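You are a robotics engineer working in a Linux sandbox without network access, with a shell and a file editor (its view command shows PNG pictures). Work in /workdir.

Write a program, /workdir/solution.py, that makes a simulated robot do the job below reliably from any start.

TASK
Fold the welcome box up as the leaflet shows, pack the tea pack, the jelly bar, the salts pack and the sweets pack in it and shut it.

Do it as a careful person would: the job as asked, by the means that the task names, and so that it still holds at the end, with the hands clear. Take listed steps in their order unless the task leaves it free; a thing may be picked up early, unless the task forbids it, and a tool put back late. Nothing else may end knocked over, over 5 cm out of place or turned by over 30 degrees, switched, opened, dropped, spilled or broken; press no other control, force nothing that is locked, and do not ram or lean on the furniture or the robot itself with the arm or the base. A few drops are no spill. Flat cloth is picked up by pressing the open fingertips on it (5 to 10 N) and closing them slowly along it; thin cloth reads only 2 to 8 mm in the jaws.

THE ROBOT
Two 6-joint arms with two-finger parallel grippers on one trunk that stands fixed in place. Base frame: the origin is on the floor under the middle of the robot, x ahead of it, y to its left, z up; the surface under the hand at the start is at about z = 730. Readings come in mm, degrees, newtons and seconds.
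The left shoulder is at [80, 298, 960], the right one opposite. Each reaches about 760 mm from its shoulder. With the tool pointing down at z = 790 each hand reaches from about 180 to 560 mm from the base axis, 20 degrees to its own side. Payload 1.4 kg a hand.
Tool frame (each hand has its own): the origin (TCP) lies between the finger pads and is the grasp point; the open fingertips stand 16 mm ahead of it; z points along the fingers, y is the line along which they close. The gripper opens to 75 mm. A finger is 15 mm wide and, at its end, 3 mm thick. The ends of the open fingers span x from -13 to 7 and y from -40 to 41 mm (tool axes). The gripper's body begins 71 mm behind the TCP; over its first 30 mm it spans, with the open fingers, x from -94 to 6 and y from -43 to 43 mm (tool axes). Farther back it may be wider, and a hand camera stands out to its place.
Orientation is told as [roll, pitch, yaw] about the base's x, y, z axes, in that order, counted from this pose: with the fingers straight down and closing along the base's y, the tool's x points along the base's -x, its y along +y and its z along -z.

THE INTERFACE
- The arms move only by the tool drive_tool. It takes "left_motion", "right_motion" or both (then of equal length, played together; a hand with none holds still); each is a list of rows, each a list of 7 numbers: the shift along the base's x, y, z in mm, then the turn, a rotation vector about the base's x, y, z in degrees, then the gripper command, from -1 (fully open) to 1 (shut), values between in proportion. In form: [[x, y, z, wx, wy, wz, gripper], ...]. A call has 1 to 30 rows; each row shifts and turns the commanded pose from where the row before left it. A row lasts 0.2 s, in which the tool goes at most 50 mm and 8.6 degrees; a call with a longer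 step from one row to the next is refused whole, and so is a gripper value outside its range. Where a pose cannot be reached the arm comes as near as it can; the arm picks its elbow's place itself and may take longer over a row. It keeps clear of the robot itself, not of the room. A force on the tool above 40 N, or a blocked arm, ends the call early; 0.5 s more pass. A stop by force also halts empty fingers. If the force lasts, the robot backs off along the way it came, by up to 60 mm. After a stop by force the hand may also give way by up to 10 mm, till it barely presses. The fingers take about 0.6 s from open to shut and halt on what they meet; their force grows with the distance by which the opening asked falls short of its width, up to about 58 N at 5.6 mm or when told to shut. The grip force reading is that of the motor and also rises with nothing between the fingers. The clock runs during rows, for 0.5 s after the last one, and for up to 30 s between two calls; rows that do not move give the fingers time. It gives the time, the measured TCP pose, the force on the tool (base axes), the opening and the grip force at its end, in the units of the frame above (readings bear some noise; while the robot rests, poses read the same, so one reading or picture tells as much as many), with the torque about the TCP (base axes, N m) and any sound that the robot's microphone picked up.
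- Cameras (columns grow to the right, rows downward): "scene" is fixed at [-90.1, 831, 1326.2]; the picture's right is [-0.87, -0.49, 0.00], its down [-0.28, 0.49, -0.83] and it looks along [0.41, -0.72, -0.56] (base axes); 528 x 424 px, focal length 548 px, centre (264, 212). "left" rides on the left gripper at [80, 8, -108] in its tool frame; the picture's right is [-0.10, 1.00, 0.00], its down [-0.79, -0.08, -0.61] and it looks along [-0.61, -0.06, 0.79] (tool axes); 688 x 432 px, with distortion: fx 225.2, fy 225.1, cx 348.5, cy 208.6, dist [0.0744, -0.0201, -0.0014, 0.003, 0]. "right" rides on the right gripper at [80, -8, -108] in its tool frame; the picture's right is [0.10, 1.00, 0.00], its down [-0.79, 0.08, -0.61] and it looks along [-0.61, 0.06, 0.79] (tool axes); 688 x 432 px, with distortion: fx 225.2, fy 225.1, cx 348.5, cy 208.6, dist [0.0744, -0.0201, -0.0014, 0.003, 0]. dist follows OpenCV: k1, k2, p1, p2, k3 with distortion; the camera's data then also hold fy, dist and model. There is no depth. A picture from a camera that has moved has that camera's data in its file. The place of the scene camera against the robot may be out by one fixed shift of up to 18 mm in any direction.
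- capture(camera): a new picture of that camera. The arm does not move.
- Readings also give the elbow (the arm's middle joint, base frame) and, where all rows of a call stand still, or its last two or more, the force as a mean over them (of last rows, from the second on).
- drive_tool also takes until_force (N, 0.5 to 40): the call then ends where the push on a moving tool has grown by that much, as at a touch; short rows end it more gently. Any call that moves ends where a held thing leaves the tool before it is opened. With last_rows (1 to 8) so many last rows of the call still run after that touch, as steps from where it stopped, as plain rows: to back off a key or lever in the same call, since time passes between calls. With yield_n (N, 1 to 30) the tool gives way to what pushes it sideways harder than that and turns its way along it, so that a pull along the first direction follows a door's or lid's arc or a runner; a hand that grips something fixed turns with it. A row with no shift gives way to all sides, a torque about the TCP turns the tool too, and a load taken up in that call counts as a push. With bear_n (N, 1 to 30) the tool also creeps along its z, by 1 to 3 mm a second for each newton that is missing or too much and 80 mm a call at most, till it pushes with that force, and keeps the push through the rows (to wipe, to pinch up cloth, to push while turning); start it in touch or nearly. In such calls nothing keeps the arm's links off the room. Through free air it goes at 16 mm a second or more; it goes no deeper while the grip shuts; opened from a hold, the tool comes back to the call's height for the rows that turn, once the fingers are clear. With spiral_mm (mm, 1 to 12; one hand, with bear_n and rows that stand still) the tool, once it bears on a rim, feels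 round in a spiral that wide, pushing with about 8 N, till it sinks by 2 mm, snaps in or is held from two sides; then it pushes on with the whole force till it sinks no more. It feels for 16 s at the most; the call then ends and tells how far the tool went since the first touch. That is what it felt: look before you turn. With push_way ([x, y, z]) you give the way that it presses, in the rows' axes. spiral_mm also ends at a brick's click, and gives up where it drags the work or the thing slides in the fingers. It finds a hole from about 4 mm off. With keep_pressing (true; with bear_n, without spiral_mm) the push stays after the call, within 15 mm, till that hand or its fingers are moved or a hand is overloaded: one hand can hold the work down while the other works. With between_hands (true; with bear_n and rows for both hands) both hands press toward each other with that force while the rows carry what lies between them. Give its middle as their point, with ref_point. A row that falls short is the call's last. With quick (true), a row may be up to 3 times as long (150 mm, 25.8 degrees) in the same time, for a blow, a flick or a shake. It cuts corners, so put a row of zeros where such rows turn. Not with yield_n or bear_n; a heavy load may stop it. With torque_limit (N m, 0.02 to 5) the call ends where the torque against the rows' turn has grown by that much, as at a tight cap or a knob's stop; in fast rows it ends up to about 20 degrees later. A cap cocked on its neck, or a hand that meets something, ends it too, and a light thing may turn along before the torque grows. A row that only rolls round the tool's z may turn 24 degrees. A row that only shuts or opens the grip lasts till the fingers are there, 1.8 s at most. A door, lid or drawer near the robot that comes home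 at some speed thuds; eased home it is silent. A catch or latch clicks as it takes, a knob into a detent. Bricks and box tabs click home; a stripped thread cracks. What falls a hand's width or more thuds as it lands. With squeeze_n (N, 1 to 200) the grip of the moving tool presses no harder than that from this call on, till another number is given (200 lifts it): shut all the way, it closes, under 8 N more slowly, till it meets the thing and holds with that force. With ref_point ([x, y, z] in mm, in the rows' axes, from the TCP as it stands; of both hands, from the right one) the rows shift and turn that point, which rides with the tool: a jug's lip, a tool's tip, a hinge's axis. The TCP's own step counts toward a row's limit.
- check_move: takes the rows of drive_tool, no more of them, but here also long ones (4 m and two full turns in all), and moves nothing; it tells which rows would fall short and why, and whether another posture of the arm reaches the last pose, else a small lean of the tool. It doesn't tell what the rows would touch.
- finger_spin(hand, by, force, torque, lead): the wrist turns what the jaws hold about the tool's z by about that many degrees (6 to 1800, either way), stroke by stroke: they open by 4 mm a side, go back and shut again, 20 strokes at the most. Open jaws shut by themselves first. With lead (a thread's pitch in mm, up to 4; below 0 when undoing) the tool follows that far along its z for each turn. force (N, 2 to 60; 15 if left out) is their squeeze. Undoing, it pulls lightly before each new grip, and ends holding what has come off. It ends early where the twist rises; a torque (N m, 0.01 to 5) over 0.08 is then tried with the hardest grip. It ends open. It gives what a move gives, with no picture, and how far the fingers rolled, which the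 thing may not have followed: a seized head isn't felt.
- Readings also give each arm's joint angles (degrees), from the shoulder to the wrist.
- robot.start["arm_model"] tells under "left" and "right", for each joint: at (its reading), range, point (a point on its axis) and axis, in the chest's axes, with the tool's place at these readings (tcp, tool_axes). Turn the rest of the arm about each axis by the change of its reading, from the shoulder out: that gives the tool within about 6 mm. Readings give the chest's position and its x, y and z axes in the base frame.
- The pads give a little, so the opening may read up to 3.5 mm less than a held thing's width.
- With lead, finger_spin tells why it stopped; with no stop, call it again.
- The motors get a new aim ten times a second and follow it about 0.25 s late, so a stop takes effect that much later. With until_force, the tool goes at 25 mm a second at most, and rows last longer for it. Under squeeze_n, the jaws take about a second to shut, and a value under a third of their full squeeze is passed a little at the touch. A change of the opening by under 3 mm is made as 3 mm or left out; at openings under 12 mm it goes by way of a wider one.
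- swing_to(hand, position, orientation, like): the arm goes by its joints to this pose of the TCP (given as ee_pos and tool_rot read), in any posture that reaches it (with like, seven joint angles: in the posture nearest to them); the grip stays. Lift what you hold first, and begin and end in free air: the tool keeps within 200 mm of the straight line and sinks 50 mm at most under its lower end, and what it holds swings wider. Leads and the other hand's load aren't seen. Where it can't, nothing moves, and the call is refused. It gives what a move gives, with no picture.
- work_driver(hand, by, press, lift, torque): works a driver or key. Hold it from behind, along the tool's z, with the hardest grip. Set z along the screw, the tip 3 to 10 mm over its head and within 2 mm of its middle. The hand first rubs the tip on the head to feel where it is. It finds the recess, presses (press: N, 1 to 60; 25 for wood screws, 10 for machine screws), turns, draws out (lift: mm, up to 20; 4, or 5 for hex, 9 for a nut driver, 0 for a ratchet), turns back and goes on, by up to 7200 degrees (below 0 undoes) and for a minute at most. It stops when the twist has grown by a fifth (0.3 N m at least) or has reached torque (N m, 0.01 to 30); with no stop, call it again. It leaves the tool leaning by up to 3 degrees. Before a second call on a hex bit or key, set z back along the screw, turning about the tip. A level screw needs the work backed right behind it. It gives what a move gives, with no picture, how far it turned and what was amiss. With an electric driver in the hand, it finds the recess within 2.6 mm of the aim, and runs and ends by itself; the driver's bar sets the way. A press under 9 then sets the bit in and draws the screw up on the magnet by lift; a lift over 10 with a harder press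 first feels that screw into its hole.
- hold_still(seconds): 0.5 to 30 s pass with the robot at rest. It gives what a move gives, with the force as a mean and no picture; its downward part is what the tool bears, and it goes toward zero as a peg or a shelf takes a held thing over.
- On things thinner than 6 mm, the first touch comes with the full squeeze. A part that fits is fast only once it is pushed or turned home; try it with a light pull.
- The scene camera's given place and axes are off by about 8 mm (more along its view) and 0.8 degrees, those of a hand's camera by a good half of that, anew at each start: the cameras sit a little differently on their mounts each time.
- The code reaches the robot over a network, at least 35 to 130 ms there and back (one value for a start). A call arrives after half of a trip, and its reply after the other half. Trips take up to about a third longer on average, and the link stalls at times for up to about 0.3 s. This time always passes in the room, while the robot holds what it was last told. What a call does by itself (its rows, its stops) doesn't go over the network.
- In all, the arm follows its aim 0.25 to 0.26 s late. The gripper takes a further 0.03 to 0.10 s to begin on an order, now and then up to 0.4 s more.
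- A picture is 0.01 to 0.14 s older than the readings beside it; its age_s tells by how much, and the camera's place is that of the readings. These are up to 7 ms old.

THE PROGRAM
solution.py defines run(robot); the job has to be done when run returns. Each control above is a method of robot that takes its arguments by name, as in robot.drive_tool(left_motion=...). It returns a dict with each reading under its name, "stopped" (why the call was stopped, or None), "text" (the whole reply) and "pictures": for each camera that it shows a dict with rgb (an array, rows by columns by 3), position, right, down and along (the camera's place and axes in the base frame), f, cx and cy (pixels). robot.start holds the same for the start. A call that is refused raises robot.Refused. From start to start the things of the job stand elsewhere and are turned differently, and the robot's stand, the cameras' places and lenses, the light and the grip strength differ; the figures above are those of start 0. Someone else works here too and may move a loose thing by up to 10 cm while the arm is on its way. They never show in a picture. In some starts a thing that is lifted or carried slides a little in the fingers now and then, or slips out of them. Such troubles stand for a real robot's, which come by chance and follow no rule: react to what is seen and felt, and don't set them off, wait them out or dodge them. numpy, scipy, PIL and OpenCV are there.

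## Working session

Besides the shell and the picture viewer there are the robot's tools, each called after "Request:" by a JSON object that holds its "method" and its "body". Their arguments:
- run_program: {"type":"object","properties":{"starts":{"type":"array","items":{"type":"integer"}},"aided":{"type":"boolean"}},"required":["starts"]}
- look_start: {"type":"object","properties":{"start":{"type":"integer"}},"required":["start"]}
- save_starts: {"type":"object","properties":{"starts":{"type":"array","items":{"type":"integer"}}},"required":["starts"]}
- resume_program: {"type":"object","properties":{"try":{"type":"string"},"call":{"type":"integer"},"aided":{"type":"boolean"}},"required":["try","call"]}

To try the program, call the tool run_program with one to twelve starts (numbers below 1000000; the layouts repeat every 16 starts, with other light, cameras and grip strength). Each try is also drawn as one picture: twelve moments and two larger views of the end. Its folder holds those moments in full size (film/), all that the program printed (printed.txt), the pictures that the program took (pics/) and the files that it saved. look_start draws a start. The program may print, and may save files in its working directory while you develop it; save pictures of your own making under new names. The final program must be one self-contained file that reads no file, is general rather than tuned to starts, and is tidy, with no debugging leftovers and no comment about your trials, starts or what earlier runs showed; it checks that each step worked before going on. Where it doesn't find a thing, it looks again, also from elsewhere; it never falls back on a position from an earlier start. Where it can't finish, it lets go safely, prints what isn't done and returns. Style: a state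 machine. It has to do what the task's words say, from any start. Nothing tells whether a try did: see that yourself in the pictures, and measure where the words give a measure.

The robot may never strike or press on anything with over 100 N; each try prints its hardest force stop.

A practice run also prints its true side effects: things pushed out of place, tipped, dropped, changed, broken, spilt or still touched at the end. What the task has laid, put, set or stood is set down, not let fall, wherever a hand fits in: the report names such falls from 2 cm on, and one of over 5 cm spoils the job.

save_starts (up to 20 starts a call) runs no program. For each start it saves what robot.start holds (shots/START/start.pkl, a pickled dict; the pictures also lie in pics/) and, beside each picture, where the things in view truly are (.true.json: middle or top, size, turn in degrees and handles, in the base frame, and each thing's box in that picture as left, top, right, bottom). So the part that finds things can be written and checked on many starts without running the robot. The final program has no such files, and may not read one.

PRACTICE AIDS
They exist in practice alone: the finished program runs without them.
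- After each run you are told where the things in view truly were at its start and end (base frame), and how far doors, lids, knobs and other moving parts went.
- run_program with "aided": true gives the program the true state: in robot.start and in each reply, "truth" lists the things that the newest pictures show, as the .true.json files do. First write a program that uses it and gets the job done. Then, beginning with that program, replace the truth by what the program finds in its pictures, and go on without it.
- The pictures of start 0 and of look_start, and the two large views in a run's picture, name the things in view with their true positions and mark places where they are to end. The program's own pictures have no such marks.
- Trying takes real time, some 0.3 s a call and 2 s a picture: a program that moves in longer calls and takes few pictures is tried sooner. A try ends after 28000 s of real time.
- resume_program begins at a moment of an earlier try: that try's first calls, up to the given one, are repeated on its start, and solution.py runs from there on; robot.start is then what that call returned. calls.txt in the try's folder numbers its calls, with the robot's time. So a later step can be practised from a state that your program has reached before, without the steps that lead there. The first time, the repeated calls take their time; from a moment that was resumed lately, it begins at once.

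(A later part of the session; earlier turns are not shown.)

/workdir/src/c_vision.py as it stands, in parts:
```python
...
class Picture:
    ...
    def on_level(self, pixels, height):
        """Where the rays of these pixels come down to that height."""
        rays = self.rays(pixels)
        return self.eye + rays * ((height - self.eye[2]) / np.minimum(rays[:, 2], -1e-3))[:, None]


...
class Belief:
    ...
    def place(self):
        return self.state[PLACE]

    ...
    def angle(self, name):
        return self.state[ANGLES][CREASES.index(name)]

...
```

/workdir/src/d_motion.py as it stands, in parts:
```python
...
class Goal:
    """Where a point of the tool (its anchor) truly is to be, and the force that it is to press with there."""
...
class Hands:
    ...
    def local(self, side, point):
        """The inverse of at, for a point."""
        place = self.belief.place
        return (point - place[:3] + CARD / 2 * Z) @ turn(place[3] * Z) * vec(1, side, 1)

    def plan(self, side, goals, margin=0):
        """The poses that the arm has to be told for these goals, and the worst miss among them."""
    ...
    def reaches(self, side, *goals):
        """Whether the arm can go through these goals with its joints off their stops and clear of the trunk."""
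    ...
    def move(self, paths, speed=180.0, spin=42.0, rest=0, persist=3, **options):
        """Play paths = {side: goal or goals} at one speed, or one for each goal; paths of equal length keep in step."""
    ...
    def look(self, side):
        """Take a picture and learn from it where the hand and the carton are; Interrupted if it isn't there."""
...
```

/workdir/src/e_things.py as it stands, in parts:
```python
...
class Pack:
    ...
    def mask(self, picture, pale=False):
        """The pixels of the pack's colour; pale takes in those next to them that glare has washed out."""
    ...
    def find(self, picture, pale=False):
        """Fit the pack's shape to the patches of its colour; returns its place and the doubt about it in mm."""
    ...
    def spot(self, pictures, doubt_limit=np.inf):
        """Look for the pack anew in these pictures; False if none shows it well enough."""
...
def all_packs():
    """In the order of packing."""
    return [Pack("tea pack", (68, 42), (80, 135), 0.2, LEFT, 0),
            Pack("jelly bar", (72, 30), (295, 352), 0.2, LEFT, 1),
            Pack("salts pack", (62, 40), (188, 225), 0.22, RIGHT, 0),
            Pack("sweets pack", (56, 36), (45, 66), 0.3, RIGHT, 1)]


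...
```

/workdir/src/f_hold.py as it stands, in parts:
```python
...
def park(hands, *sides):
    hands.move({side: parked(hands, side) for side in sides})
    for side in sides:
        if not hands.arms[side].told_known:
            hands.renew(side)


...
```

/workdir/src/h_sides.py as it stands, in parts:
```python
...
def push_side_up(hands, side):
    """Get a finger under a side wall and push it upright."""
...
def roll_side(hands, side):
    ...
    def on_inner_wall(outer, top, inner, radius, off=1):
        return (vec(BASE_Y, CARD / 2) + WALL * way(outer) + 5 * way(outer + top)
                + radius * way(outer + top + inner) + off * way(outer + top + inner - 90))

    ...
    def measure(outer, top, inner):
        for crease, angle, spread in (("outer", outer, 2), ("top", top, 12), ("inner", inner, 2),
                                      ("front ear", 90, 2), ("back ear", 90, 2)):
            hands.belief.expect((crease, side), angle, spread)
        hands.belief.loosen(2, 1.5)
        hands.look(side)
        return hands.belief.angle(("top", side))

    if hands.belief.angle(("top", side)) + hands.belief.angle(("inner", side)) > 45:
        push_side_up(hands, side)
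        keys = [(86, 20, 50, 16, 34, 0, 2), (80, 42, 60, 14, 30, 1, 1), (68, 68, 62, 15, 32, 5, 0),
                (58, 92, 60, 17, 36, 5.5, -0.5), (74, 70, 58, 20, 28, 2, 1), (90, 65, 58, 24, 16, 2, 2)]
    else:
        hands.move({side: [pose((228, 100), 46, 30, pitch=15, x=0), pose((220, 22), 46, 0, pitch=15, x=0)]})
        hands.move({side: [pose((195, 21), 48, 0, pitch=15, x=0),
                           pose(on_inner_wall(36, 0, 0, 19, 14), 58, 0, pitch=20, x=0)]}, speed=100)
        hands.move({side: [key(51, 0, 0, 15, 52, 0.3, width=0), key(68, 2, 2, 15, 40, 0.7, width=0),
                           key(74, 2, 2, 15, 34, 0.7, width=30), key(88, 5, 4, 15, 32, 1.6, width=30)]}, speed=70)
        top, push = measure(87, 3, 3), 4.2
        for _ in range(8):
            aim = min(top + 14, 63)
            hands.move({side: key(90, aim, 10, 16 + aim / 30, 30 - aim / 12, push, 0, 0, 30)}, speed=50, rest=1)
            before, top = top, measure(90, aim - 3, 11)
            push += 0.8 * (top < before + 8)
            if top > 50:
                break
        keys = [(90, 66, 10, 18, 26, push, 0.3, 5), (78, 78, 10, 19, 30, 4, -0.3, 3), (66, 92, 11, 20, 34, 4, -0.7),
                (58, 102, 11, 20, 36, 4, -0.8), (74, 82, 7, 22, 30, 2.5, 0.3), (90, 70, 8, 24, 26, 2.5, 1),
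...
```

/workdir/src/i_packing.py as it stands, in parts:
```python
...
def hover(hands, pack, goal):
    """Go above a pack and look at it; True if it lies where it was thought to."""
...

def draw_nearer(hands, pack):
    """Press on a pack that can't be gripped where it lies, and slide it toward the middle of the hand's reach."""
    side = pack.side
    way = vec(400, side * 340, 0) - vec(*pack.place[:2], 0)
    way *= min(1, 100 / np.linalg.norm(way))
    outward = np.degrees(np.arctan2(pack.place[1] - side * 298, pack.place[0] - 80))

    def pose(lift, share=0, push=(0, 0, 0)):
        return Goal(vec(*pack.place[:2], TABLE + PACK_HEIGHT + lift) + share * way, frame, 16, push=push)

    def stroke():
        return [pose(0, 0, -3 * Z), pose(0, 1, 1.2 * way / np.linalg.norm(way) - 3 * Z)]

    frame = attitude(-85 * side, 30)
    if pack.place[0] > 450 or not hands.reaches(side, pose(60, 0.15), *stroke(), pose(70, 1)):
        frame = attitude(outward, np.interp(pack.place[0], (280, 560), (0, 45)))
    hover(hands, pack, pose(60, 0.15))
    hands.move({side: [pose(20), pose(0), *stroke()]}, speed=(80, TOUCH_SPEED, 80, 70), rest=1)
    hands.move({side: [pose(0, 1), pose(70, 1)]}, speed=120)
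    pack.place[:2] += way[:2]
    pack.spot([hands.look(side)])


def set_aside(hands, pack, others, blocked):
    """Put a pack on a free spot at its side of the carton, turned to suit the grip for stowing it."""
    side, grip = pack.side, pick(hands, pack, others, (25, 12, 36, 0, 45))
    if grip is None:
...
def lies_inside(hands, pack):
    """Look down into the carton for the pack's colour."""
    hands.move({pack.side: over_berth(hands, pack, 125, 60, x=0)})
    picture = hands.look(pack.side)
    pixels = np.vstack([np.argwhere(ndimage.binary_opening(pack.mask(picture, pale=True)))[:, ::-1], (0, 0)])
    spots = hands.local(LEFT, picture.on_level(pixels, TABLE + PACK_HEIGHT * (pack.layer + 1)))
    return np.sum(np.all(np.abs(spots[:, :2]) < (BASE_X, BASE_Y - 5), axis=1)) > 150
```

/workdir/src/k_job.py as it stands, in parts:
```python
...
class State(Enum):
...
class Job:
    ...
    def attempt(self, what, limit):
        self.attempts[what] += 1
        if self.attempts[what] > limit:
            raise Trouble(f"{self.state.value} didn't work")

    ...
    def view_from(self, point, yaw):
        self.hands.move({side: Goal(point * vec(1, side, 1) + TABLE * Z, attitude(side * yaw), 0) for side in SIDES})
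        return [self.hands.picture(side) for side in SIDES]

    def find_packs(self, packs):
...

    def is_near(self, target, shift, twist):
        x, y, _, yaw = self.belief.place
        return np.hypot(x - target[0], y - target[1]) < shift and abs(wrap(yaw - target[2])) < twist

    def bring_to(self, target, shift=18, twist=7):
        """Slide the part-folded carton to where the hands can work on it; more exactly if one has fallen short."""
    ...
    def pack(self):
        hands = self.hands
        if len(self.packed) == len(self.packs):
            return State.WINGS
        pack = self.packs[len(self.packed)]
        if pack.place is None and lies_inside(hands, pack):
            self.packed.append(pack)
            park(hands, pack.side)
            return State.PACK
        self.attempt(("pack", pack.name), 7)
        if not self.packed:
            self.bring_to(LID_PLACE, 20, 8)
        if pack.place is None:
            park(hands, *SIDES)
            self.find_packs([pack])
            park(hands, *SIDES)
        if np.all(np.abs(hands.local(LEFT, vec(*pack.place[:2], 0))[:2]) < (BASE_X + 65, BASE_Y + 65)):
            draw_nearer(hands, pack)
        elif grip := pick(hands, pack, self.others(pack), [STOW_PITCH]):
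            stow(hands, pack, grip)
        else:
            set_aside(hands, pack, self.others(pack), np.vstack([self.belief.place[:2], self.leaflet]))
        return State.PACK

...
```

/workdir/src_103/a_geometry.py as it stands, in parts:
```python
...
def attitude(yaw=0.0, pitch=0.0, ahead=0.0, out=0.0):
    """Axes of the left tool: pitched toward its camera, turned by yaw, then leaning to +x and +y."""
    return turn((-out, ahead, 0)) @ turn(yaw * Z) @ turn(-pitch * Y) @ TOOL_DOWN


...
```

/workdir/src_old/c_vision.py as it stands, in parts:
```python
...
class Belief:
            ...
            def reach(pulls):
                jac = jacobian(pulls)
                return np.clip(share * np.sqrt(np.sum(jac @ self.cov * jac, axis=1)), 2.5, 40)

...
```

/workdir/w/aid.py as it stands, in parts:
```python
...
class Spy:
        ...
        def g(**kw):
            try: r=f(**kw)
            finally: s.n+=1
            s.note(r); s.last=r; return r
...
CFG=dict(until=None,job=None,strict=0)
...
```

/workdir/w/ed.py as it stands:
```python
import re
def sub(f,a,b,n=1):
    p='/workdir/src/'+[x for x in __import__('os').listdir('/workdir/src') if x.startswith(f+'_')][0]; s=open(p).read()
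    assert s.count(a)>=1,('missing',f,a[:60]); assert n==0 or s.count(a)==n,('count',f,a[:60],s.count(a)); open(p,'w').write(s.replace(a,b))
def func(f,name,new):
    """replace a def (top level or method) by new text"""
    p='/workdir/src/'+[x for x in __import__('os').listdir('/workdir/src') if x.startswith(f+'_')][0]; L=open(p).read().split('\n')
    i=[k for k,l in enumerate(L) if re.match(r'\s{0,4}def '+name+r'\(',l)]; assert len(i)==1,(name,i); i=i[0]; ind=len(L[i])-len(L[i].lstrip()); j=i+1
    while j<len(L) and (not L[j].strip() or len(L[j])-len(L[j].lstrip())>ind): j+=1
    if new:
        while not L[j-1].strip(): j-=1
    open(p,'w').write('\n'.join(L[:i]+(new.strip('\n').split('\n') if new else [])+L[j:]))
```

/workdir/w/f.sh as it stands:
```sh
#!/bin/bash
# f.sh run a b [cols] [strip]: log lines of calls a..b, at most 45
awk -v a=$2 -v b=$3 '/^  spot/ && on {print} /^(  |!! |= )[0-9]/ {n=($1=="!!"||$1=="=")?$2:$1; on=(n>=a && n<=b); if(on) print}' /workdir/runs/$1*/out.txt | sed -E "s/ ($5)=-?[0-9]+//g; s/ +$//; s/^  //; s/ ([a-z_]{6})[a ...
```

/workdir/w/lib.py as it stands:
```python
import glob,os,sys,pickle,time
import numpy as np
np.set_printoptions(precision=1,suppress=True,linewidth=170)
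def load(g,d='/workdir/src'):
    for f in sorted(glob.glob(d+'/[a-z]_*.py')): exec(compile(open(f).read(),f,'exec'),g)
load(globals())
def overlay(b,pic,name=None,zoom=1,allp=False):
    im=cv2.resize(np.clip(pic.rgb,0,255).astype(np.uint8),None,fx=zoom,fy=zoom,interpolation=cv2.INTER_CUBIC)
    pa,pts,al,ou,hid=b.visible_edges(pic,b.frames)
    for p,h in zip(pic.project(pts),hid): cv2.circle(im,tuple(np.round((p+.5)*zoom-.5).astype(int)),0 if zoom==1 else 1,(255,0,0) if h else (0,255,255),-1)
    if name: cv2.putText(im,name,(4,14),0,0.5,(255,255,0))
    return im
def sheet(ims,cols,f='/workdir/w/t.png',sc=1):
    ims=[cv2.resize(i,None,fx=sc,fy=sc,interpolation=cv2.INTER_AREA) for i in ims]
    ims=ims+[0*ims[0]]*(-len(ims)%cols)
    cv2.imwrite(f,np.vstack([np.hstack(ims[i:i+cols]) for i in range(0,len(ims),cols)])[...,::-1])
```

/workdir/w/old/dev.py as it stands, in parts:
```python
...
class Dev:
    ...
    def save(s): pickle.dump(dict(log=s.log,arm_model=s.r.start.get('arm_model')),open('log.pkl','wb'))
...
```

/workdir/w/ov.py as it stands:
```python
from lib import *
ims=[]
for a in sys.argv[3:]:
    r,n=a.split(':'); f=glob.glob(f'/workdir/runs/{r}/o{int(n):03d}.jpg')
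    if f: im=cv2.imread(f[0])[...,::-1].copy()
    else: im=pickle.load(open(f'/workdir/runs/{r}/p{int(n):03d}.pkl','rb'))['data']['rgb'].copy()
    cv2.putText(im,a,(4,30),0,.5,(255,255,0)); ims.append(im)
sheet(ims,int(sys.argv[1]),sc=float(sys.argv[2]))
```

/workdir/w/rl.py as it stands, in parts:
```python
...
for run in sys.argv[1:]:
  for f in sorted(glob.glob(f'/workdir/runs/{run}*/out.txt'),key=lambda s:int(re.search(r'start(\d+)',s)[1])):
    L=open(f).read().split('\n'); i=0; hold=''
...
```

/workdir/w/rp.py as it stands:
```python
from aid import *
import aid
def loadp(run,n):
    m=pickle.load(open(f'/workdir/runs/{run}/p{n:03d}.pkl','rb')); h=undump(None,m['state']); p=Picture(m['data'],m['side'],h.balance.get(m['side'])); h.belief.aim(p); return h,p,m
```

```bash
cd /workdir; N=60 bash w/f.sh 105_start121 448 500 170 'L..|R..|FW|BW|TF|LID'; python3 w/ov.py 3 0.6 105_start121:466 105_start121:488 105_start121:489 2>&1 | tail -1; ls runs/105_start121/p4[5-9]*.pkl
```

```text
448 hover:48 look r d (0 0 0) err (5 -13 -2)
spot sal (482 -413 1) 1.1 err (-11 -18 -1)
449 pick:63 r(152 394 35) F(-1 -1 0) w63.1 B(374 7 0)-5
450 pick:65 r(152 395 10) F(0 0 1) w63.1 B(374 7 0)-5
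451 pick:68 r(151 394 9) F(0 0 0) w39.5 B(374 7 0)-5
452 pick:70 r(147 394 28) F(0 2 -1) w39.5 B(374 7 0)-5
453 stow:124 r(-11 204 33) F(-1 0 -2) w39.5 B(374 7 0)-5
454 stow:125 look r d (0 -2 0) err (5 -12 -2)
455 stow:127 r(-4 41 87) F(-1 -2 0) w39.5 B(374 7 0)-5
456 stow:129 r(1 41 23) F(1 0 0) w39.5 B(374 7 0)-5
457 stow:130 r(3 40 13) F(0 1 0) w39.5 B(374 7 0)-5
458 stow:132 r(3 41 13) F(1 0 0) w47.1 B(374 7 0)-5
459 stow:133 r(2 44 110) F(0 0 -1) w47.1 B(374 7 0)-5
460 lies_i:138 r(1 43 134) F(0 0 -1) w60.4 B(374 7 0)-5
461 lies_i:139 look r d (2 -3 -1) err (4 -12 -2)
462 park:20 r(-35 243 131) F(-2 -1 0) w60.4 B(374 7 0)-5
464 hover:47 r(-36 346 79) F(-1 0 0) w60.4 B(374 7 0)-5
465 hover:48 look r d (0 1 0) err (4 -13 -2)
spot swe (304 -353 55) 0.9 err (-9 -12 -2)
466 pick:63 r(-31 357 34) F(1 1 -1) w60.4 B(374 7 0)-5
467 pick:65 r(-28 357 10) F(0 -2 2) w60.4 B(374 7 0)-5
468 pick:68 r(-30 357 9) F(1 0 1) B(374 7 0)-5
469 withdr:137 l(-37 241 133) F(1 -1 0) w70.3 B(374 7 0)-5
470 withdr:140 l(-43 261 176) F(1 0 -1) w70.3 B(374 7 0)-5
471 withdr:137 r(-33 363 3) F(1 0 0) B(374 7 0)-5
472 withdr:140 r(-38 396 128) F(0 0 0) B(374 7 0)-5
473 inspec:64 l(-35 242 134) F(-1 -1 0) w61.2 | r(-34 244 132) F(0 -1 -1) w60.0 B(374 7 0)-5
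= 474 review 0.86  err (7 -14 -2) RLW~-18/-19
476 park:20 l(-36 243 133) F(-2 0 0) w61.2 | r(-35 243 131) F(-1 0 0) w60.0 B(374 7 0)-5
478 hover:47 r(-34 355 79) F(-1 1 0) w60.0 B(374 7 0)-5
479 hover:48 look r d (0 1 1) err (7 -14 -2)
spot swe none
480 withdr:137 l(-34 244 134) F(1 0 0) w71.1 B(374 7 0)-5
481 withdr:140 l(-40 264 177) F(1 0 0) w71.1 B(374 7 0)-5
482 withdr:137 r(-39 359 74) F(0 0 0) w69.9 B(374 7 0)-5
483 withdr:140 r(-45 391 128) F(0 0 -1) w69.9 B(374 7 0)-5
484 inspec:64 l(-34 243 135) F(1 0 1) w59.3 | r(-34 243 132) F(-1 0 0) w61.2 B(374 7 0)-5
= 485 review 0.87  err (6 -14 -2) RLW~-19/-19
487 park:20 l(-35 242 134) F(0 0 0) w59.3 | r(-34 243 132) F(0 0 0) w61.2 B(374 7 0)-5
488 lies_i:138 r(1 42 137) F(-1 -1 1) w61.2 B(374 7 0)-5
489 lies_i:139 look r d (2 -3 0) err (5 -14 -2)
490 park:20 r(-33 243 131) F(1 1 1) w61.2 B(374 7 0)-5
491 roll_w:26 l(58 162 185) F(0 0 0) w50.2 | r(83 160 183) F(-1 0 0) w49.0 B(374 7 0)-5
492 roll_w:28 look l d (-1 -3 0) err (6 -13 -2)
493 roll_w:28 look r d (1 1 2) err (6 -13 -2)
494 roll_w:29 l(59 116 141) F(0 0 1) w50.2 | r(69 116 139) F(1 -1 0) w49.0 B(374 7 0)-5
495 roll_w:30 l(59 117 139) F(0 0 2) w1.1 | r(68 116 137) F(2 0 -1) w1.1 B(375 8 0)-5
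496 roll_w:33 l(33 106 139) F(0 0 2) w1.1 | r(36 106 137) F(-1 0 2) w1.1 B(377 7 1)-4/1
497 roll_w:33 l(32 68 141) F(-1 0 2) w1.1 | r(36 106 137) F(0 0 0) w1.1 B(379 7 0)-5
498 roll_w:33 l(31 99 139) F(0 0 1) w1.1 | r(31 100 137) F(0 0 -1) w1.1 B(381 7 0)-5
499 roll_w:33 l(32 104 139) F(1 -1 0) w1.1 | r(34 69 138) F(0 0 0) w1.1 B(380 5 0)-4
500 roll_w:33 l(30 98 138) F(1 -1 0) w1.1 | r(33 100 137) F(0 0 1) w1.1 B(381 6 0)-5

FileNotFoundError: [Errno 2] No such file or directory: '/workdir/runs/105_start121/p466.pkl'
runs/105_start121/p454.pkl
runs/105_start121/p461.pkl
runs/105_start121/p465.pkl
runs/105_start121/p474.pkl
runs/105_start121/p475.pkl
runs/105_start121/p479.pkl
runs/105_start121/p485.pkl
runs/105_start121/p486.pkl
runs/105_start121/p489.pkl
runs/105_start121/p492.pkl
runs/105_start121/p493.pkl
```

```bash
cd /workdir; cat > w/li.py <<'EOF'
from rp import *
import sys
def count(h,p,pack,pale):
    m=ndimage.binary_opening(pack.mask(p,pale=pale))
    pixels=np.vstack([np.argwhere(m)[:,::-1],(0,0)])
    spots=h.local(LEFT,p.on_level(pixels,TABLE+PACK_HEIGHT*(pack.layer+1)))
    return int(np.sum(np.all(np.abs(spots[:,:2])<(BASE_X,BASE_Y-5),axis=1))),m
ims=[]
for d in sorted(glob.glob('/workdir/runs/105_*')):
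    r=d.split('/')[-1]
    ns=[int(l.split()[0]) for l in open(d+'/out.txt') if 'lies_inside' in l and ' look ' in l]
    out=[]
    for n in ns:
        h,p,m=loadp(r,n); row=[]
        for pack in all_packs():
            if pack.side==m['side']:
                a,ma=count(h,p,pack,True); b,_=count(h,p,pack,False); pl,db=pack.find(p)
                row.append(f"{pack.name[:3]} {a}/{b}"+(f" d{db:.1f}" if pl is not None else ''))
        out.append(f"{n}:"+','.join(row))
        if r.endswith('121') and m['side']==RIGHT:
            im=np.clip(p.rgb,0,255).astype(np.uint8).copy(); ims.append(im.copy()); im[ma]=(255,0,255); ims.append(im)
    print(r[9:],' | '.join(out))
sheet(ims,2,sc=.7)
EOF
cd w && python3 li.py
```

```text
118 491:tea 4982/4828 d2.2,jel 0/0 | 508:tea 311/307,jel 3213/2850 d1.9 | 525:sal 4563/4167 d2.4,swe 213/208 d4.0 | 542:sal 366/194,swe 3495/3464 d2.5
120 392:tea 3459/3318 d1.9,jel 0/0 | 415:tea 3563/3420 d1.7,jel 0/0 | 442:tea 3610/3451 d1.8,jel 0/0 | 463:tea 232/191,jel 2585/2396 d2.1 | 480:sal 4348/3995 d2.2,swe 472/372 d4.0 | 497:sal 893/674,swe 3142/3093 d2.6
121 427:tea 4633/4520 d2.0,jel 0/0 d4.4 | 444:tea 428/385,jel 3101/2922 d1.8 | 461:sal 4473/4144 d2.2,swe 299/299 | 489:sal 4456/4117 d2.6,swe 324/324
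122 412:tea 4468/4302 d3.9,jel 0/0 | 429:tea 319/246,jel 3088/2854 d1.9 | 446:sal 4093/3854 d1.8,swe 132/132 | 463:sal 42/25,swe 3434/3426 d2.2
123 
124 488:tea 4015/3941 d2.4,jel 0/0 | 508:tea 217/77,jel 2669/2511 d1.8 | 534:sal 0/0,swe 0/0 d3.0 | 558:sal 4174/3899 d2.4,swe 0/0 d2.9 | 575:sal 32/21,swe 3355/3349 d2.2
126 
130 396:tea 5092/5045 d3.3,jel 0/0 | 413:tea 407/370,jel 3872/3725 d1.6 | 433:sal 4481/4166 d2.3,swe 0/0 | 450:sal 0/0,swe 3818/3816 d2.4
135 431:tea 4351/4228 d1.6,jel 0/0 | 448:tea 342/233,jel 2967/2784 d1.8 | 465:sal 4358/4036 d2.6,swe 168/168 | 482:sal 20/14,swe 3398/3398 d2.1
136 415:tea 4193/4160 d1.3,jel 0/0 | 432:tea 324/303,jel 2915/2763 d1.9 | 449:sal 5130/4635 d2.1,swe 40/40 d4.0 | 466:sal 671/412,swe 3726/3656 d2.7
137 436:tea 5075/4921 d1.7,jel 0/0 d4.1 | 453:tea 551/518,jel 3290/3076 d1.7 | 470:sal 3851/3611 d2.7,swe 128/126 | 487:sal 39/30,swe 3022/2939 d2.3
143 435:tea 4847/4805 d2.4,jel 0/0 d3.9 | 452:tea 419/398,jel 3514/3328 d1.6 | 469:sal 4106/3795 d2.0,swe 408/405 | 486:sal 0/0,swe 3474/3473 d2.2
```

View /workdir/w/t.png

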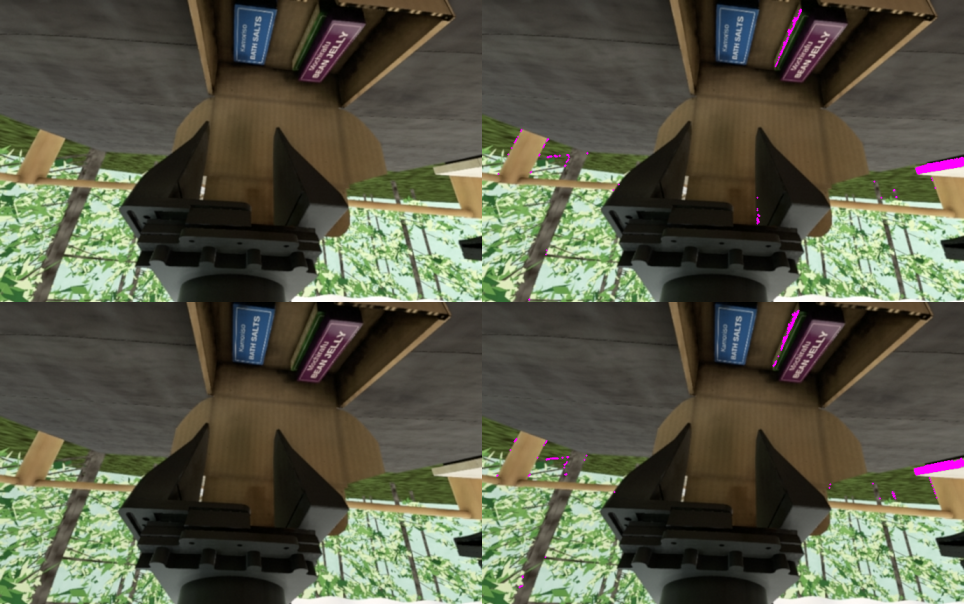

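```bash
cd /workdir; python3 - <<'EOF'
import json,glob
for s in range(16):
    T={}
    for f in glob.glob(f'shots/{s}/**/*.true.json',recursive=True):
        d=json.load(open(f)); d=d if isinstance(d,list) else d.get('things',d)
        for t in d: T[t['name']]=t
    print(s,' '.join(f"{n[:3]}({t['centre'][0]:.0f},{t['centre'][1]:.0f},{t['yaw']:.0f})" for n,t in sorted(T.items()) if n.split()[0] in('tea','jelly','salts','sweets') or n=='welcome box'))
EOF
grep -h 'draw_nearer' runs/10[0-5]*/out.txt runs/099*/out.txt | grep -c . ; for d in runs/099* runs/105*; do n=$(grep -c 'draw_nearer:92' $d/out.txt); [ $n -gt 0 ] && echo $d $n $(grep -B1 'draw_nearer:92' $d/out.txt | grep spot | head -2 | cut -c1-40); done
```

```text
0 jel(364,502,-44) sal(617,-112,-129) swe(275,-58,57) tea(513,364,137) wel(411,125,-92)
1 jel(399,442,-157) sal(315,-234,-178) swe(516,-223,165) tea(283,348,120) wel(313,71,-112)
2 jel(400,489,78) sal(558,-172,18) swe(467,-122,-171) tea(239,445,133) wel(398,131,-99)
3 jel(486,358,-106) sal(529,-125,-167) swe(302,-233,163) tea(338,512,96) wel(357,155,-121)
4 jel(391,353,121) sal(450,-242,82) swe(369,-354,-112) tea(452,247,178) wel(350,-69,-94)
5 jel(218,331,-163) sal(207,-199,61) swe(580,-103,108) tea(432,424,29) wel(357,130,-112)
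6 jel(593,319,-72) sal(278,-123,2) swe(462,-115,-167) tea(400,441,-56) wel(378,159,-92)
7 jel(400,323,-5) sal(472,-335,140) swe(268,-239,69) tea(462,402,25) wel(502,32,141)
8 jel(452,388,179) sal(392,-210,-132) swe(604,-169,-18) tea(584,331,-26) wel(455,49,-90)
9 jel(542,336,-168) sal(564,-346,-145) swe(313,-341,-123) tea(493,212,-30) wel(414,-52,-158)
10 jel(429,415,-15) sal(515,-172,-79) swe(362,-226,6) tea(548,254,82) wel(368,86,-69)
11 jel(214,287,91) sal(598,-240,-79) swe(209,-246,-14) tea(408,315,85) wel(307,12,-52)
12 jel(500,404,-170) sal(632,-216,1) swe(429,-171,3) tea(502,504,171) wel(392,101,-127)
13 jel(342,247,-78) sal(350,-344,119) swe(513,-325,50) tea(442,287,-10) wel(361,-5,-91)
14 jel(510,150,49) sal(436,-255,-5) swe(268,-297,-119) tea(449,267,-142) wel(319,37,-73)
15 jel(504,325,-139) sal(520,-114,156) swe(305,-142,-80) tea(600,433,2) wel(327,84,-125)
32
runs/105_start123 4 spot jel (200 285 -87) 0.7 err (-14 -2 spot jel (199 285 -87) 0.9 err (-15 -2
runs/105_start130 1 spot tea (242 447 -48) 0.7 err (3 2 -1
```

```bash
cd /workdir; cat > solution.py <<'EOF'
import sys; sys.path.insert(0,'/workdir/w')
from aid import *
@main
def run(robot):
    job=Job(robot); hands=job.hands; CFG['job']=job
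    job.view_from(*SURVEY_VIEWS[1])
    side=LEFT
    for p in [(200,285),(185,290),(190,220),(200,170),(180,350),(190,430),(230,500),(260,100),(240,200)]:
        way=vec(400,side*340,0)-vec(*p,0); way*=min(1,100/np.linalg.norm(way))
        outward=np.degrees(np.arctan2(p[1]-side*298,p[0]-80))
        out=[]
        for yaw,pitch,ahead in [(-85,30,0),(-100,30,0),(-120,30,0),(-100,10,0),(-100,20,-15),(-120,15,-15),(95,20,0),(outward,0,0),(outward,-20,0),(outward,-35,0)]:
            frame=attitude(yaw,pitch,ahead)
            def pose(lift,share=0,push=(0,0,0)):
                return Goal(vec(*p,TABLE+PACK_HEIGHT+lift)+share*way,frame,16,push=push)
            goals=[pose(60,.15),pose(0,0,-3*Z),pose(0,1,1.2*way/np.linalg.norm(way)-3*Z),pose(70,1)]
            miss=hands.plan(side,goals,margin=3)[1]
            cam=any((g.tcp+g.frame@CAMERA)[0]<200 and (g.tcp+g.frame@CAMERA)[2]<TABLE+135 for g in goals)
            out.append('ik ' if miss>1 else 'cam' if cam else 'OK ' if hands.reaches(side,*goals) else 'chk')
        print(p,' '.join(out))
EOF
grep -n "x < 200" -B3 -A3 src_099/d_motion.py | head -20; ls; grep -rn "200" NOTES* 2>/dev/null | head
```

```text
66-        """Whether the arm can go through these goals with its joints off their stops and clear of the trunk."""
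67-        poses, miss = self.plan(side, goals, margin=3)
68-        cameras = [goal.tcp + goal.frame @ CAMERA for goal in goals]
69:        if miss > 1 or any(x < 200 and z < TABLE + 135 for x, _, z in cameras):
70-            return False
71-        rows = np.array([[*(b[0] - a[0]), *turn_vector(b[1] @ a[1].T), -1]
72-                         for a, b in pairwise([self.arms[side].told] + poses)])
__pycache__
pics
runs
shots
solution.py
src
src_090
src_093
src_099
src_103
src_old
start0
w
```

Request:
{"method": "run_program", "body": {"starts": [123], "aided": true}}

```text
start 123: the program ran to its end; ended at 10 s after 50 calls; force stops 0; side effects: none; picture: runs/106_start123/film.png
truly, at the start (base frame, mm): welcome box middle [307.0, 12.0, 731.0], turned -52.0 degrees; tea pack middle [409.0, 315.0, 738.0], turned 85.0 degrees; welcome box inside top [310.0, 15.0, 732.0], turned -52.0 degrees; jelly bar middle [214.0, 287.0, 738.0], turned 91.0 degrees; salts pack middle [597.0, -240.0, 738.0], turned -79.0 degrees; sweets pack middle [209.0, -246.0, 738.0], turned -14.0 degrees; welcome box left back ear middle [301.0, 154.0, 731.0], turned to 0.0 degrees (shut 90.0, open 0.0); welcome box right front ear middle [314.0, -130.0, 731.0], turned to -0.0 degrees (shut 90.0, open 0.0); welcome box left outer wall middle [232.0, 108.0, 731.0], turned to -0.0 degrees (shut 90.0, open 0.0); welcome box left wall top middle [213.0, 132.0, 731.0], turned to 0.0 degrees (shut 90.0, open 0.0); welcome box left lid wing middle [375.0, 201.0, 731.0], turned to 0.0 degrees (shut 90.0, open 0.0); welcome box right outer wall middle [383.0, -84.0, 731.0], turned to -0.0 degrees (shut 90.0, open 0.0); welcome box right wall top middle [402.0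, -108.0, 731.0], turned to 0.0 degrees (shut 90.0, open 0.0); welcome box left inner wall middle [194.0, 156.0, 731.0], turned to 0.0 degrees (shut 90.0, open 0.0); welcome box front wall middle [241.0, -40.0, 731.0], turned to 0.0 degrees (shut 90.0, open 0.0); welcome box right inner wall middle [421.0, -132.0, 731.0], turned to 0.0 degrees (shut 90.0, open 0.0)
truly, at the end (base frame, mm): welcome box middle [307.0, 12.0, 731.0], turned -52.0 degrees; tea pack middle [409.0, 315.0, 738.0], turned 85.0 degrees; welcome box inside top [310.0, 15.0, 732.0], turned -52.0 degrees; jelly bar middle [214.0, 287.0, 738.0], turned 91.0 degrees; salts pack middle [597.0, -240.0, 738.0], turned -79.0 degrees; sweets pack middle [209.0, -246.0, 738.0], turned -14.0 degrees; welcome box left lid wing middle [375.0, 201.0, 731.0], turned to 0.0 degrees (shut 90.0, open 0.0); welcome box left back ear middle [301.0, 154.0, 731.0], turned to 0.0 degrees (shut 90.0, open 0.0); welcome box left inner wall middle [194.0, 156.0, 731.0], turned to 0.0 degrees (shut 90.0, open 0.0); welcome box right front ear middle [314.0, -130.0, 731.0], turned to -0.0 degrees (shut 90.0, open 0.0); welcome box left wall top middle [213.0, 132.0, 731.0], turned to 0.0 degrees (shut 90.0, open 0.0); welcome box left outer wall middle [232.0, 108.0, 731.0], turned to -0.0 degrees (shut 90.0, open 0.0); welcome box right inner wall middle [421.0, -132.0, 731.0], turned to 0.0 degrees (shut 90.0, open 0.0); welcome box right wall top middle [402.0, -108.0, 731.0], turned to 0.0 degrees (shut 90.0, open 0.0); welcome box lid middle [439.0, 116.0, 731.0], turned to -0.0 degrees (shut 90.0, open 0.0); welcome box right outer wall middle [383.0, -84.0, 731.0], turned to -0.0 degrees (shut 90.0, open 0.0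)
truly, parts that move: welcome box left back ear turns from 90 (shut) to 0 (open) degrees: 0 at the start, 0 to 0 on the way, 0 at the end; welcome box right front ear turns from 90 (shut) to 0 (open) degrees: -0 at the start, -0 to -0 on the way, -0 at the end; welcome box left outer wall turns from 90 (shut) to 0 (open) degrees: -0 at the start, -0 to -0 on the way, -0 at the end; welcome box left wall top turns from 90 (shut) to 0 (open) degrees: 0 at the start, 0 to 0 on the way, 0 at the end; welcome box left lid wing turns from 90 (shut) to 0 (open) degrees: 0 at the start, 0 to 0 on the way, 0 at the end; welcome box right outer wall turns from 90 (shut) to 0 (open) degrees: -0 at the start, -0 to -0 on the way, -0 at the end; welcome box right wall top turns from 90 (shut) to 0 (open) degrees: 0 at the start, 0 to 0 on the way, 0 at the end; welcome box left inner wall turns from 90 (shut) to 0 (open) degrees: 0 at the start, 0 to 0 on the way, 0 at the end
```

```bash
cd /workdir; cat runs/106_start123/out.txt | cut -c1-120; python3 - <<'EOF'
from PIL import Image
im=Image.open('/workdir/start0/pics/000_scene.png'); im.save('/workdir/w/t.png')
EOF
```

```text
  1 view_from:85 l(269 340 220) e(-1 0 0) F(1 1 0) | r(270 339 220) e(0 1 0) F(1 0 0) B(307 12 0)38  
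(200, 285) cam ik  ik  chk ik  ik  chk chk OK  OK 
(185, 290) cam ik  ik  chk ik  ik  cam chk OK  OK 
(190, 220) cam chk ik  chk ik  ik  ik  chk OK  OK 
(200, 170) cam chk ik  chk cam chk ik  OK  OK  OK 
(180, 350) ik  ik  ik  ik  ik  ik  cam chk OK  OK 
(190, 430) ik  ik  ik  ik  ik  ik  cam OK  OK  OK 
(230, 500) ik  ik  ik  ik  ik  ik  OK  OK  OK  OK 
(260, 100) OK  OK  OK  OK  OK  chk ik  OK  OK  OK 
(240, 200) OK  OK  ik  OK  chk chk ik  OK  OK  OK 
```

View /workdir/w/t.png

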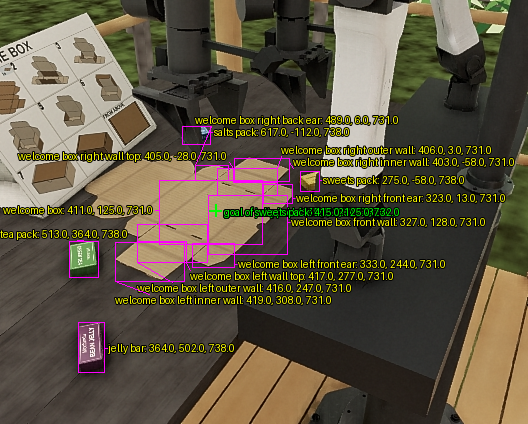

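```bash
cd /workdir; cp -r src src_105; python3 - <<'EOF'
import sys; sys.path.insert(0,'w')
from ed import *
func('i','draw_nearer','''def draw_nearer(hands, pack):
    """Press on a pack that can't be gripped where it lies, and slide it toward the middle of the hand's reach."""
    side = pack.side
    way = vec(400, side * 340, 0) - vec(*pack.place[:2], 0)
    way *= min(1, 100 / np.linalg.norm(way))
    outward = np.degrees(np.arctan2(pack.place[1] - side * 298, pack.place[0] - 80))

    def pose(lift, share=0, push=(0, 0, 0)):
        point = vec(*pack.place[:2], TABLE + PACK_HEIGHT + lift) + share * way
        return Goal(point, attitude(yaw, pitch), 16, TIP if pitch >= 0 else HEEL, push)

    def stroke():
        return [pose(0, 0, -3 * Z), pose(0, 1, 1.2 * way / np.linalg.norm(way) - 3 * Z)]

    attitudes = [(outward, np.interp(pack.place[0], (280, 560), (0, 45)))]
    if pack.place[0] < 450:
        attitudes = [(-85 * side, 30), *attitudes, (outward, -22)]
    for yaw, pitch in attitudes:
        if hands.reaches(side, pose(60, 0.15), *stroke(), pose(70, 1)):
            break
    hover(hands, pack, pose(60, 0.15))
    hands.move({side: [pose(20), pose(0), *stroke()]}, speed=(80, TOUCH_SPEED, 80, 70), rest=1)
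    hands.move({side: [pose(0, 1), pose(70, 1)]}, speed=120)
    pack.place[:2] += way[:2]
    pack.spot([hands.look(side)])
''')
sub('i',"axis=1)) > 150","axis=1)) > 1000")
sub('k','''        if pack.place is None and lies_inside(hands, pack):
            self.packed.append(pack)
            park(hands, pack.side)
            return State.PACK
        self.attempt(("pack", pack.name), 7)
        if not self.packed:
            self.bring_to(LID_PLACE, 20, 8)
        if pack.place is None:
            park(hands, *SIDES)
            self.find_packs([pack])
            park(hands, *SIDES)
        if np.all(np.abs(hands.local(LEFT, vec(*pack.place[:2], 0))[:2]) < (BASE_X + 65, BASE_Y + 65)):
            draw_nearer(hands, pack)
''','''        if pack.place is None and not lies_inside(hands, pack):
            park(hands, *SIDES)
            self.find_packs([pack])
            park(hands, *SIDES)
        if pack.place is None or self.off_carton(pack) < -10:
            pack.place = None
            self.packed.append(pack)
            park(hands, pack.side)
            return State.PACK
        self.attempt(("pack", pack.name), 7)
        if not self.packed:
            self.bring_to(LID_PLACE, 20, 8)
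        if self.off_carton(pack) < 65:
            draw_nearer(hands, pack)
''')
sub('k','''    def is_near(self, target''','''    def off_carton(self, pack):
        """How far a pack's middle lies outside the carton's walls."""
        return np.max(np.abs(self.hands.local(LEFT, vec(*pack.place[:2], 0))[:2]) - (BASE_X, BASE_Y))

    def is_near(self, target''')
sub('h','''    if hands.belief.angle(("top", side)) + hands.belief.angle(("inner", side)) > 45:
        push_side_up(hands, side)
        keys = [(86, 20, 50, 16, 34, 0, 2), (80, 42, 60, 14, 30, 1, 1), (68, 68, 62, 15, 32, 5, 0),
                (58, 92, 60, 17, 36, 5.5, -0.5), (74, 70, 58, 20, 28, 2, 1), (90, 65, 58, 24, 16, 2, 2)]
    else:
        hands.move({side: [pose((228, 100), 46, 30, pitch=15, x=0), pose((220, 22), 46, 0, pitch=15, x=0)]})
        hands.move({side: [pose((195, 21), 48, 0, pitch=15, x=0),
                           pose(on_inner_wall(36, 0, 0, 19, 14), 58, 0, pitch=20, x=0)]}, speed=100)
        hands.move({side: [key(51, 0, 0, 15, 52, 0.3, width=0), key(68, 2, 2, 15, 40, 0.7, width=0),
                           key(74, 2, 2, 15, 34, 0.7, width=30), key(88, 5, 4, 15, 32, 1.6, width=30)]}, speed=70)
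        top, push = measure(87, 3, 3), 4.2
''','''    bent = hands.belief.angle(("top", side)) + hands.belief.angle(("inner", side))
    if bent > 80:
        push_side_up(hands, side)
        keys = [(90, 60, 50, 22, 24, 1.5, 1.5, 0), (90, 80, 46, 26, 16, 3, 1, 0)]
    else:
        top = bent if bent > 15 else 0
        hands.move({side: [pose((228, 100), 46, 30, pitch=15, x=0), pose((220, 22), 46, 0, pitch=15, x=0)]})
        hands.move({side: [pose((195, 21), 48, 0, pitch=15, x=0),
                           pose(on_inner_wall(36, top, 0, 19, 14), 58, 0, pitch=20, x=0)]}, speed=100)
        hands.move({side: [key(51, top, 0, 15, 52, 0.3, width=0), key(68, top + 2, 2, 15, 40, 0.7, width=0),
                           key(74, top + 2, 2, 15, 34, 0.7, width=30), key(88, top + 5, 4, 15, 32, 1.6, width=30)]},
                   speed=70)
        top, push = measure(87, top + 3, 3), 4.2
''')
EOF
cat w/rl.py; python3 w/rl.py 105 | cut -c1-170
```

```text
import re,sys,glob
for run in sys.argv[1:]:
  for f in sorted(glob.glob(f'/workdir/runs/{run}*/out.txt'),key=lambda s:int(re.search(r'start(\d+)',s)[1])):
    L=open(f).read().split('\n'); i=0; hold=''
    B=lambda l:(lambda m:[int(m[k]) for k in (1,2,4)])(re.search(r'B\((-?\d+) (-?\d+) (-?\d+)\)(-?\d+)',l))
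    A=lambda l,k:(re.search(r' '+k+r'=(-?\d+)',l) or [0,'-'])[1]
    while i<len(L):
        l=L[i]
        if re.match(r'  \d+ (stand_back|clamp_side_wall|stand_front|hold_\w+)',l) and ' look' not in l: hold=l.split()[1][:7]+' '+re.search(r'[lr]\([^)]*\)',l)[0]+re.search(r'F\([^)]*\)',l)[0][1:]
        if re.match(r'  \d+ roll_side',l):
            R=[]
            while i<len(L) and not L[i].startswith('#'):
                R.append(L[i]); i+=1
            r=[x for x in R if re.match(r'  \d+ roll_side',x)]; s='R' if ' r(' in r[0] else 'L'; k=r[3:] if len(r)>12 else r
            b0=B(r[0]); b=B(k[min(3,len(k)-1)]); p=[x for x in R if re.match(r'  \d+ pinch_flat',x)] or r[-1:]
            print(f.split('/')[-2][:3],f.split('start')[1][:2].strip('/'),r[0].split()[0],s,hold,'d',*[x-y for x,y in zip(b,b0)],'T',*[A(x,s+'WT') for x in k[:7]],'>',A(p[-1],s+'WT'),A(p[-1],s+'IW'),'FW',next((A(x,'FW') for x in R if A(x,'FW')!='-'),'-'),'clk' if any('click, click' in x for x in R) else 'c1' if any('click' in x for x in R) else '---')
        i+=1
105 11 380 R stand_b l(19 55 18)(-5 0 16) d 1 0 0 T 24 31 45 59 69 78 94 > 75 105 FW 86 clk
105 11 430 L clamp_s r(1 91 22)(-3 0 14) d 0 -1 0 T 23 36 48 58 67 77 96 > 73 108 FW 87 clk
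105 12 288 R stand_b l(22 52 17)(-5 0 18) d 1 1 0 T 29 52 75 90 92 93 96 > 73 108 FW 86 clk
105 12 335 L clamp_s r(1 90 21)(-1 -1 14) d 0 0 0 T 26 33 51 73 73 95 96 > 74 107 FW 87 clk
105 12 316 R stand_b l(22 57 20)(-8 1 19) d 1 1 -1 T 16 26 38 48 58 66 69 > 73 108 FW 85 clk
105 12 368 L clamp_s r(1 96 21)(-2 1 12) d 0 0 0 T 22 32 44 56 71 79 95 > 74 107 FW 87 clk
105 12 273 R stand_b l(21 56 18)(-7 0 20) d 1 0 0 T 27 44 69 79 80 95 95 > 74 107 FW 88 clk
105 12 322 L clamp_s r(0 86 22)(-3 0 11) d 0 0 0 T 28 34 42 52 67 73 72 > 74 106 FW 88 clk
105 12 310 R stand_b l(20 52 20)(-7 1 20) d 0 0 -1 T 14 27 40 50 56 57 57 > 58 -5 FW 86 ---
105 12 369 R stand_b l(26 52 19)(-4 0 16) d 1 1 0 T 41 41 42 44 46 54 60 > 61 118 FW 77 clk
105 12 425 L clamp_s r(2 95 25)(0 1 12) d 0 0 0 T 25 35 49 61 70 70 95 > 72 108 FW 87 clk
105 12 298 R stand_b l(23 56 16)(-4 -1 15) d -1 1 -1 T 22 28 35 44 52 66 83 > 73 108 FW 85 ---
105 12 350 R stand_b l(28 55 19)(-3 -1 16) d 0 0 -1 T 56 60 66 70 81 86 80 > 79 77 FW 84 ---
105 12 401 R stand_b l(29 56 20)(-4 1 16) d 0 0 0 T 54 59 55 38 44 79 84 > 84 99 FW 80 ---
105 12 483 R stand_b l(28 55 18)(-4 0 16) d -1 2 -2 T 75 76 83 83 83 80 77 > 75 107 FW 78 ---
105 12 575 R stand_b l(29 55 18)(-2 0 14) d 0 1 0 T 75 75 81 81 81 79 77 > 71 112 FW 78 ---
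105 12 635 R stand_b l(28 56 17)(-2 0 14) d 0 0 0 T 75 76 79 > 79 103 FW 79 ---
105 13 282 R stand_b l(23 54 20)(-4 -1 16) d 0 1 0 T 17 31 42 53 72 87 93 > 76 104 FW 85 clk
105 13 333 L clamp_s r(-2 95 19)(-3 0 15) d 1 0 0 T 20 35 48 61 69 78 95 > 75 106 FW 87 clk
105 13 324 R stand_b l(21 54 18)(-8 -1 20) d 0 1 -1 T 19 37 54 74 86 93 94 > 74 106 FW 86 clk
105 13 372 L clamp_s r(1 94 23)(-4 0 14) d 0 0 0 T 19 30 42 56 74 77 95 > 73 107 FW 87 clk
105 13 278 R stand_b l(22 54 14)(-5 -1 17) d 0 1 0 T 30 50 64 86 89 92 93 > 73 108 FW 85 clk
105 13 327 L clamp_s r(1 88 19)(-3 0 12) d 0 0 0 T 28 39 57 82 83 95 96 > 74 107 FW 87 clk
105 13 327 R stand_b l(25 57 19)(-8 0 21) d 0 2 -1 T 23 32 45 58 72 77 92 > 73 107 FW 86 clk
105 13 378 L clamp_s r(-1 90 22)(-3 -1 11) d 0 -1 0 T 31 44 59 74 78 95 96 > 73 108 FW 87 clk
105 14 324 R stand_b l(25 53 13)(-5 -1 16) d 1 1 0 T 18 31 42 53 67 85 94 > 72 108 FW 85 clk
105 14 375 L clamp_s r(-1 94 20)(-2 -1 15) d 0 0 0 T 17 29 40 58 88 89 95 > 73 107 FW 87 clk
```

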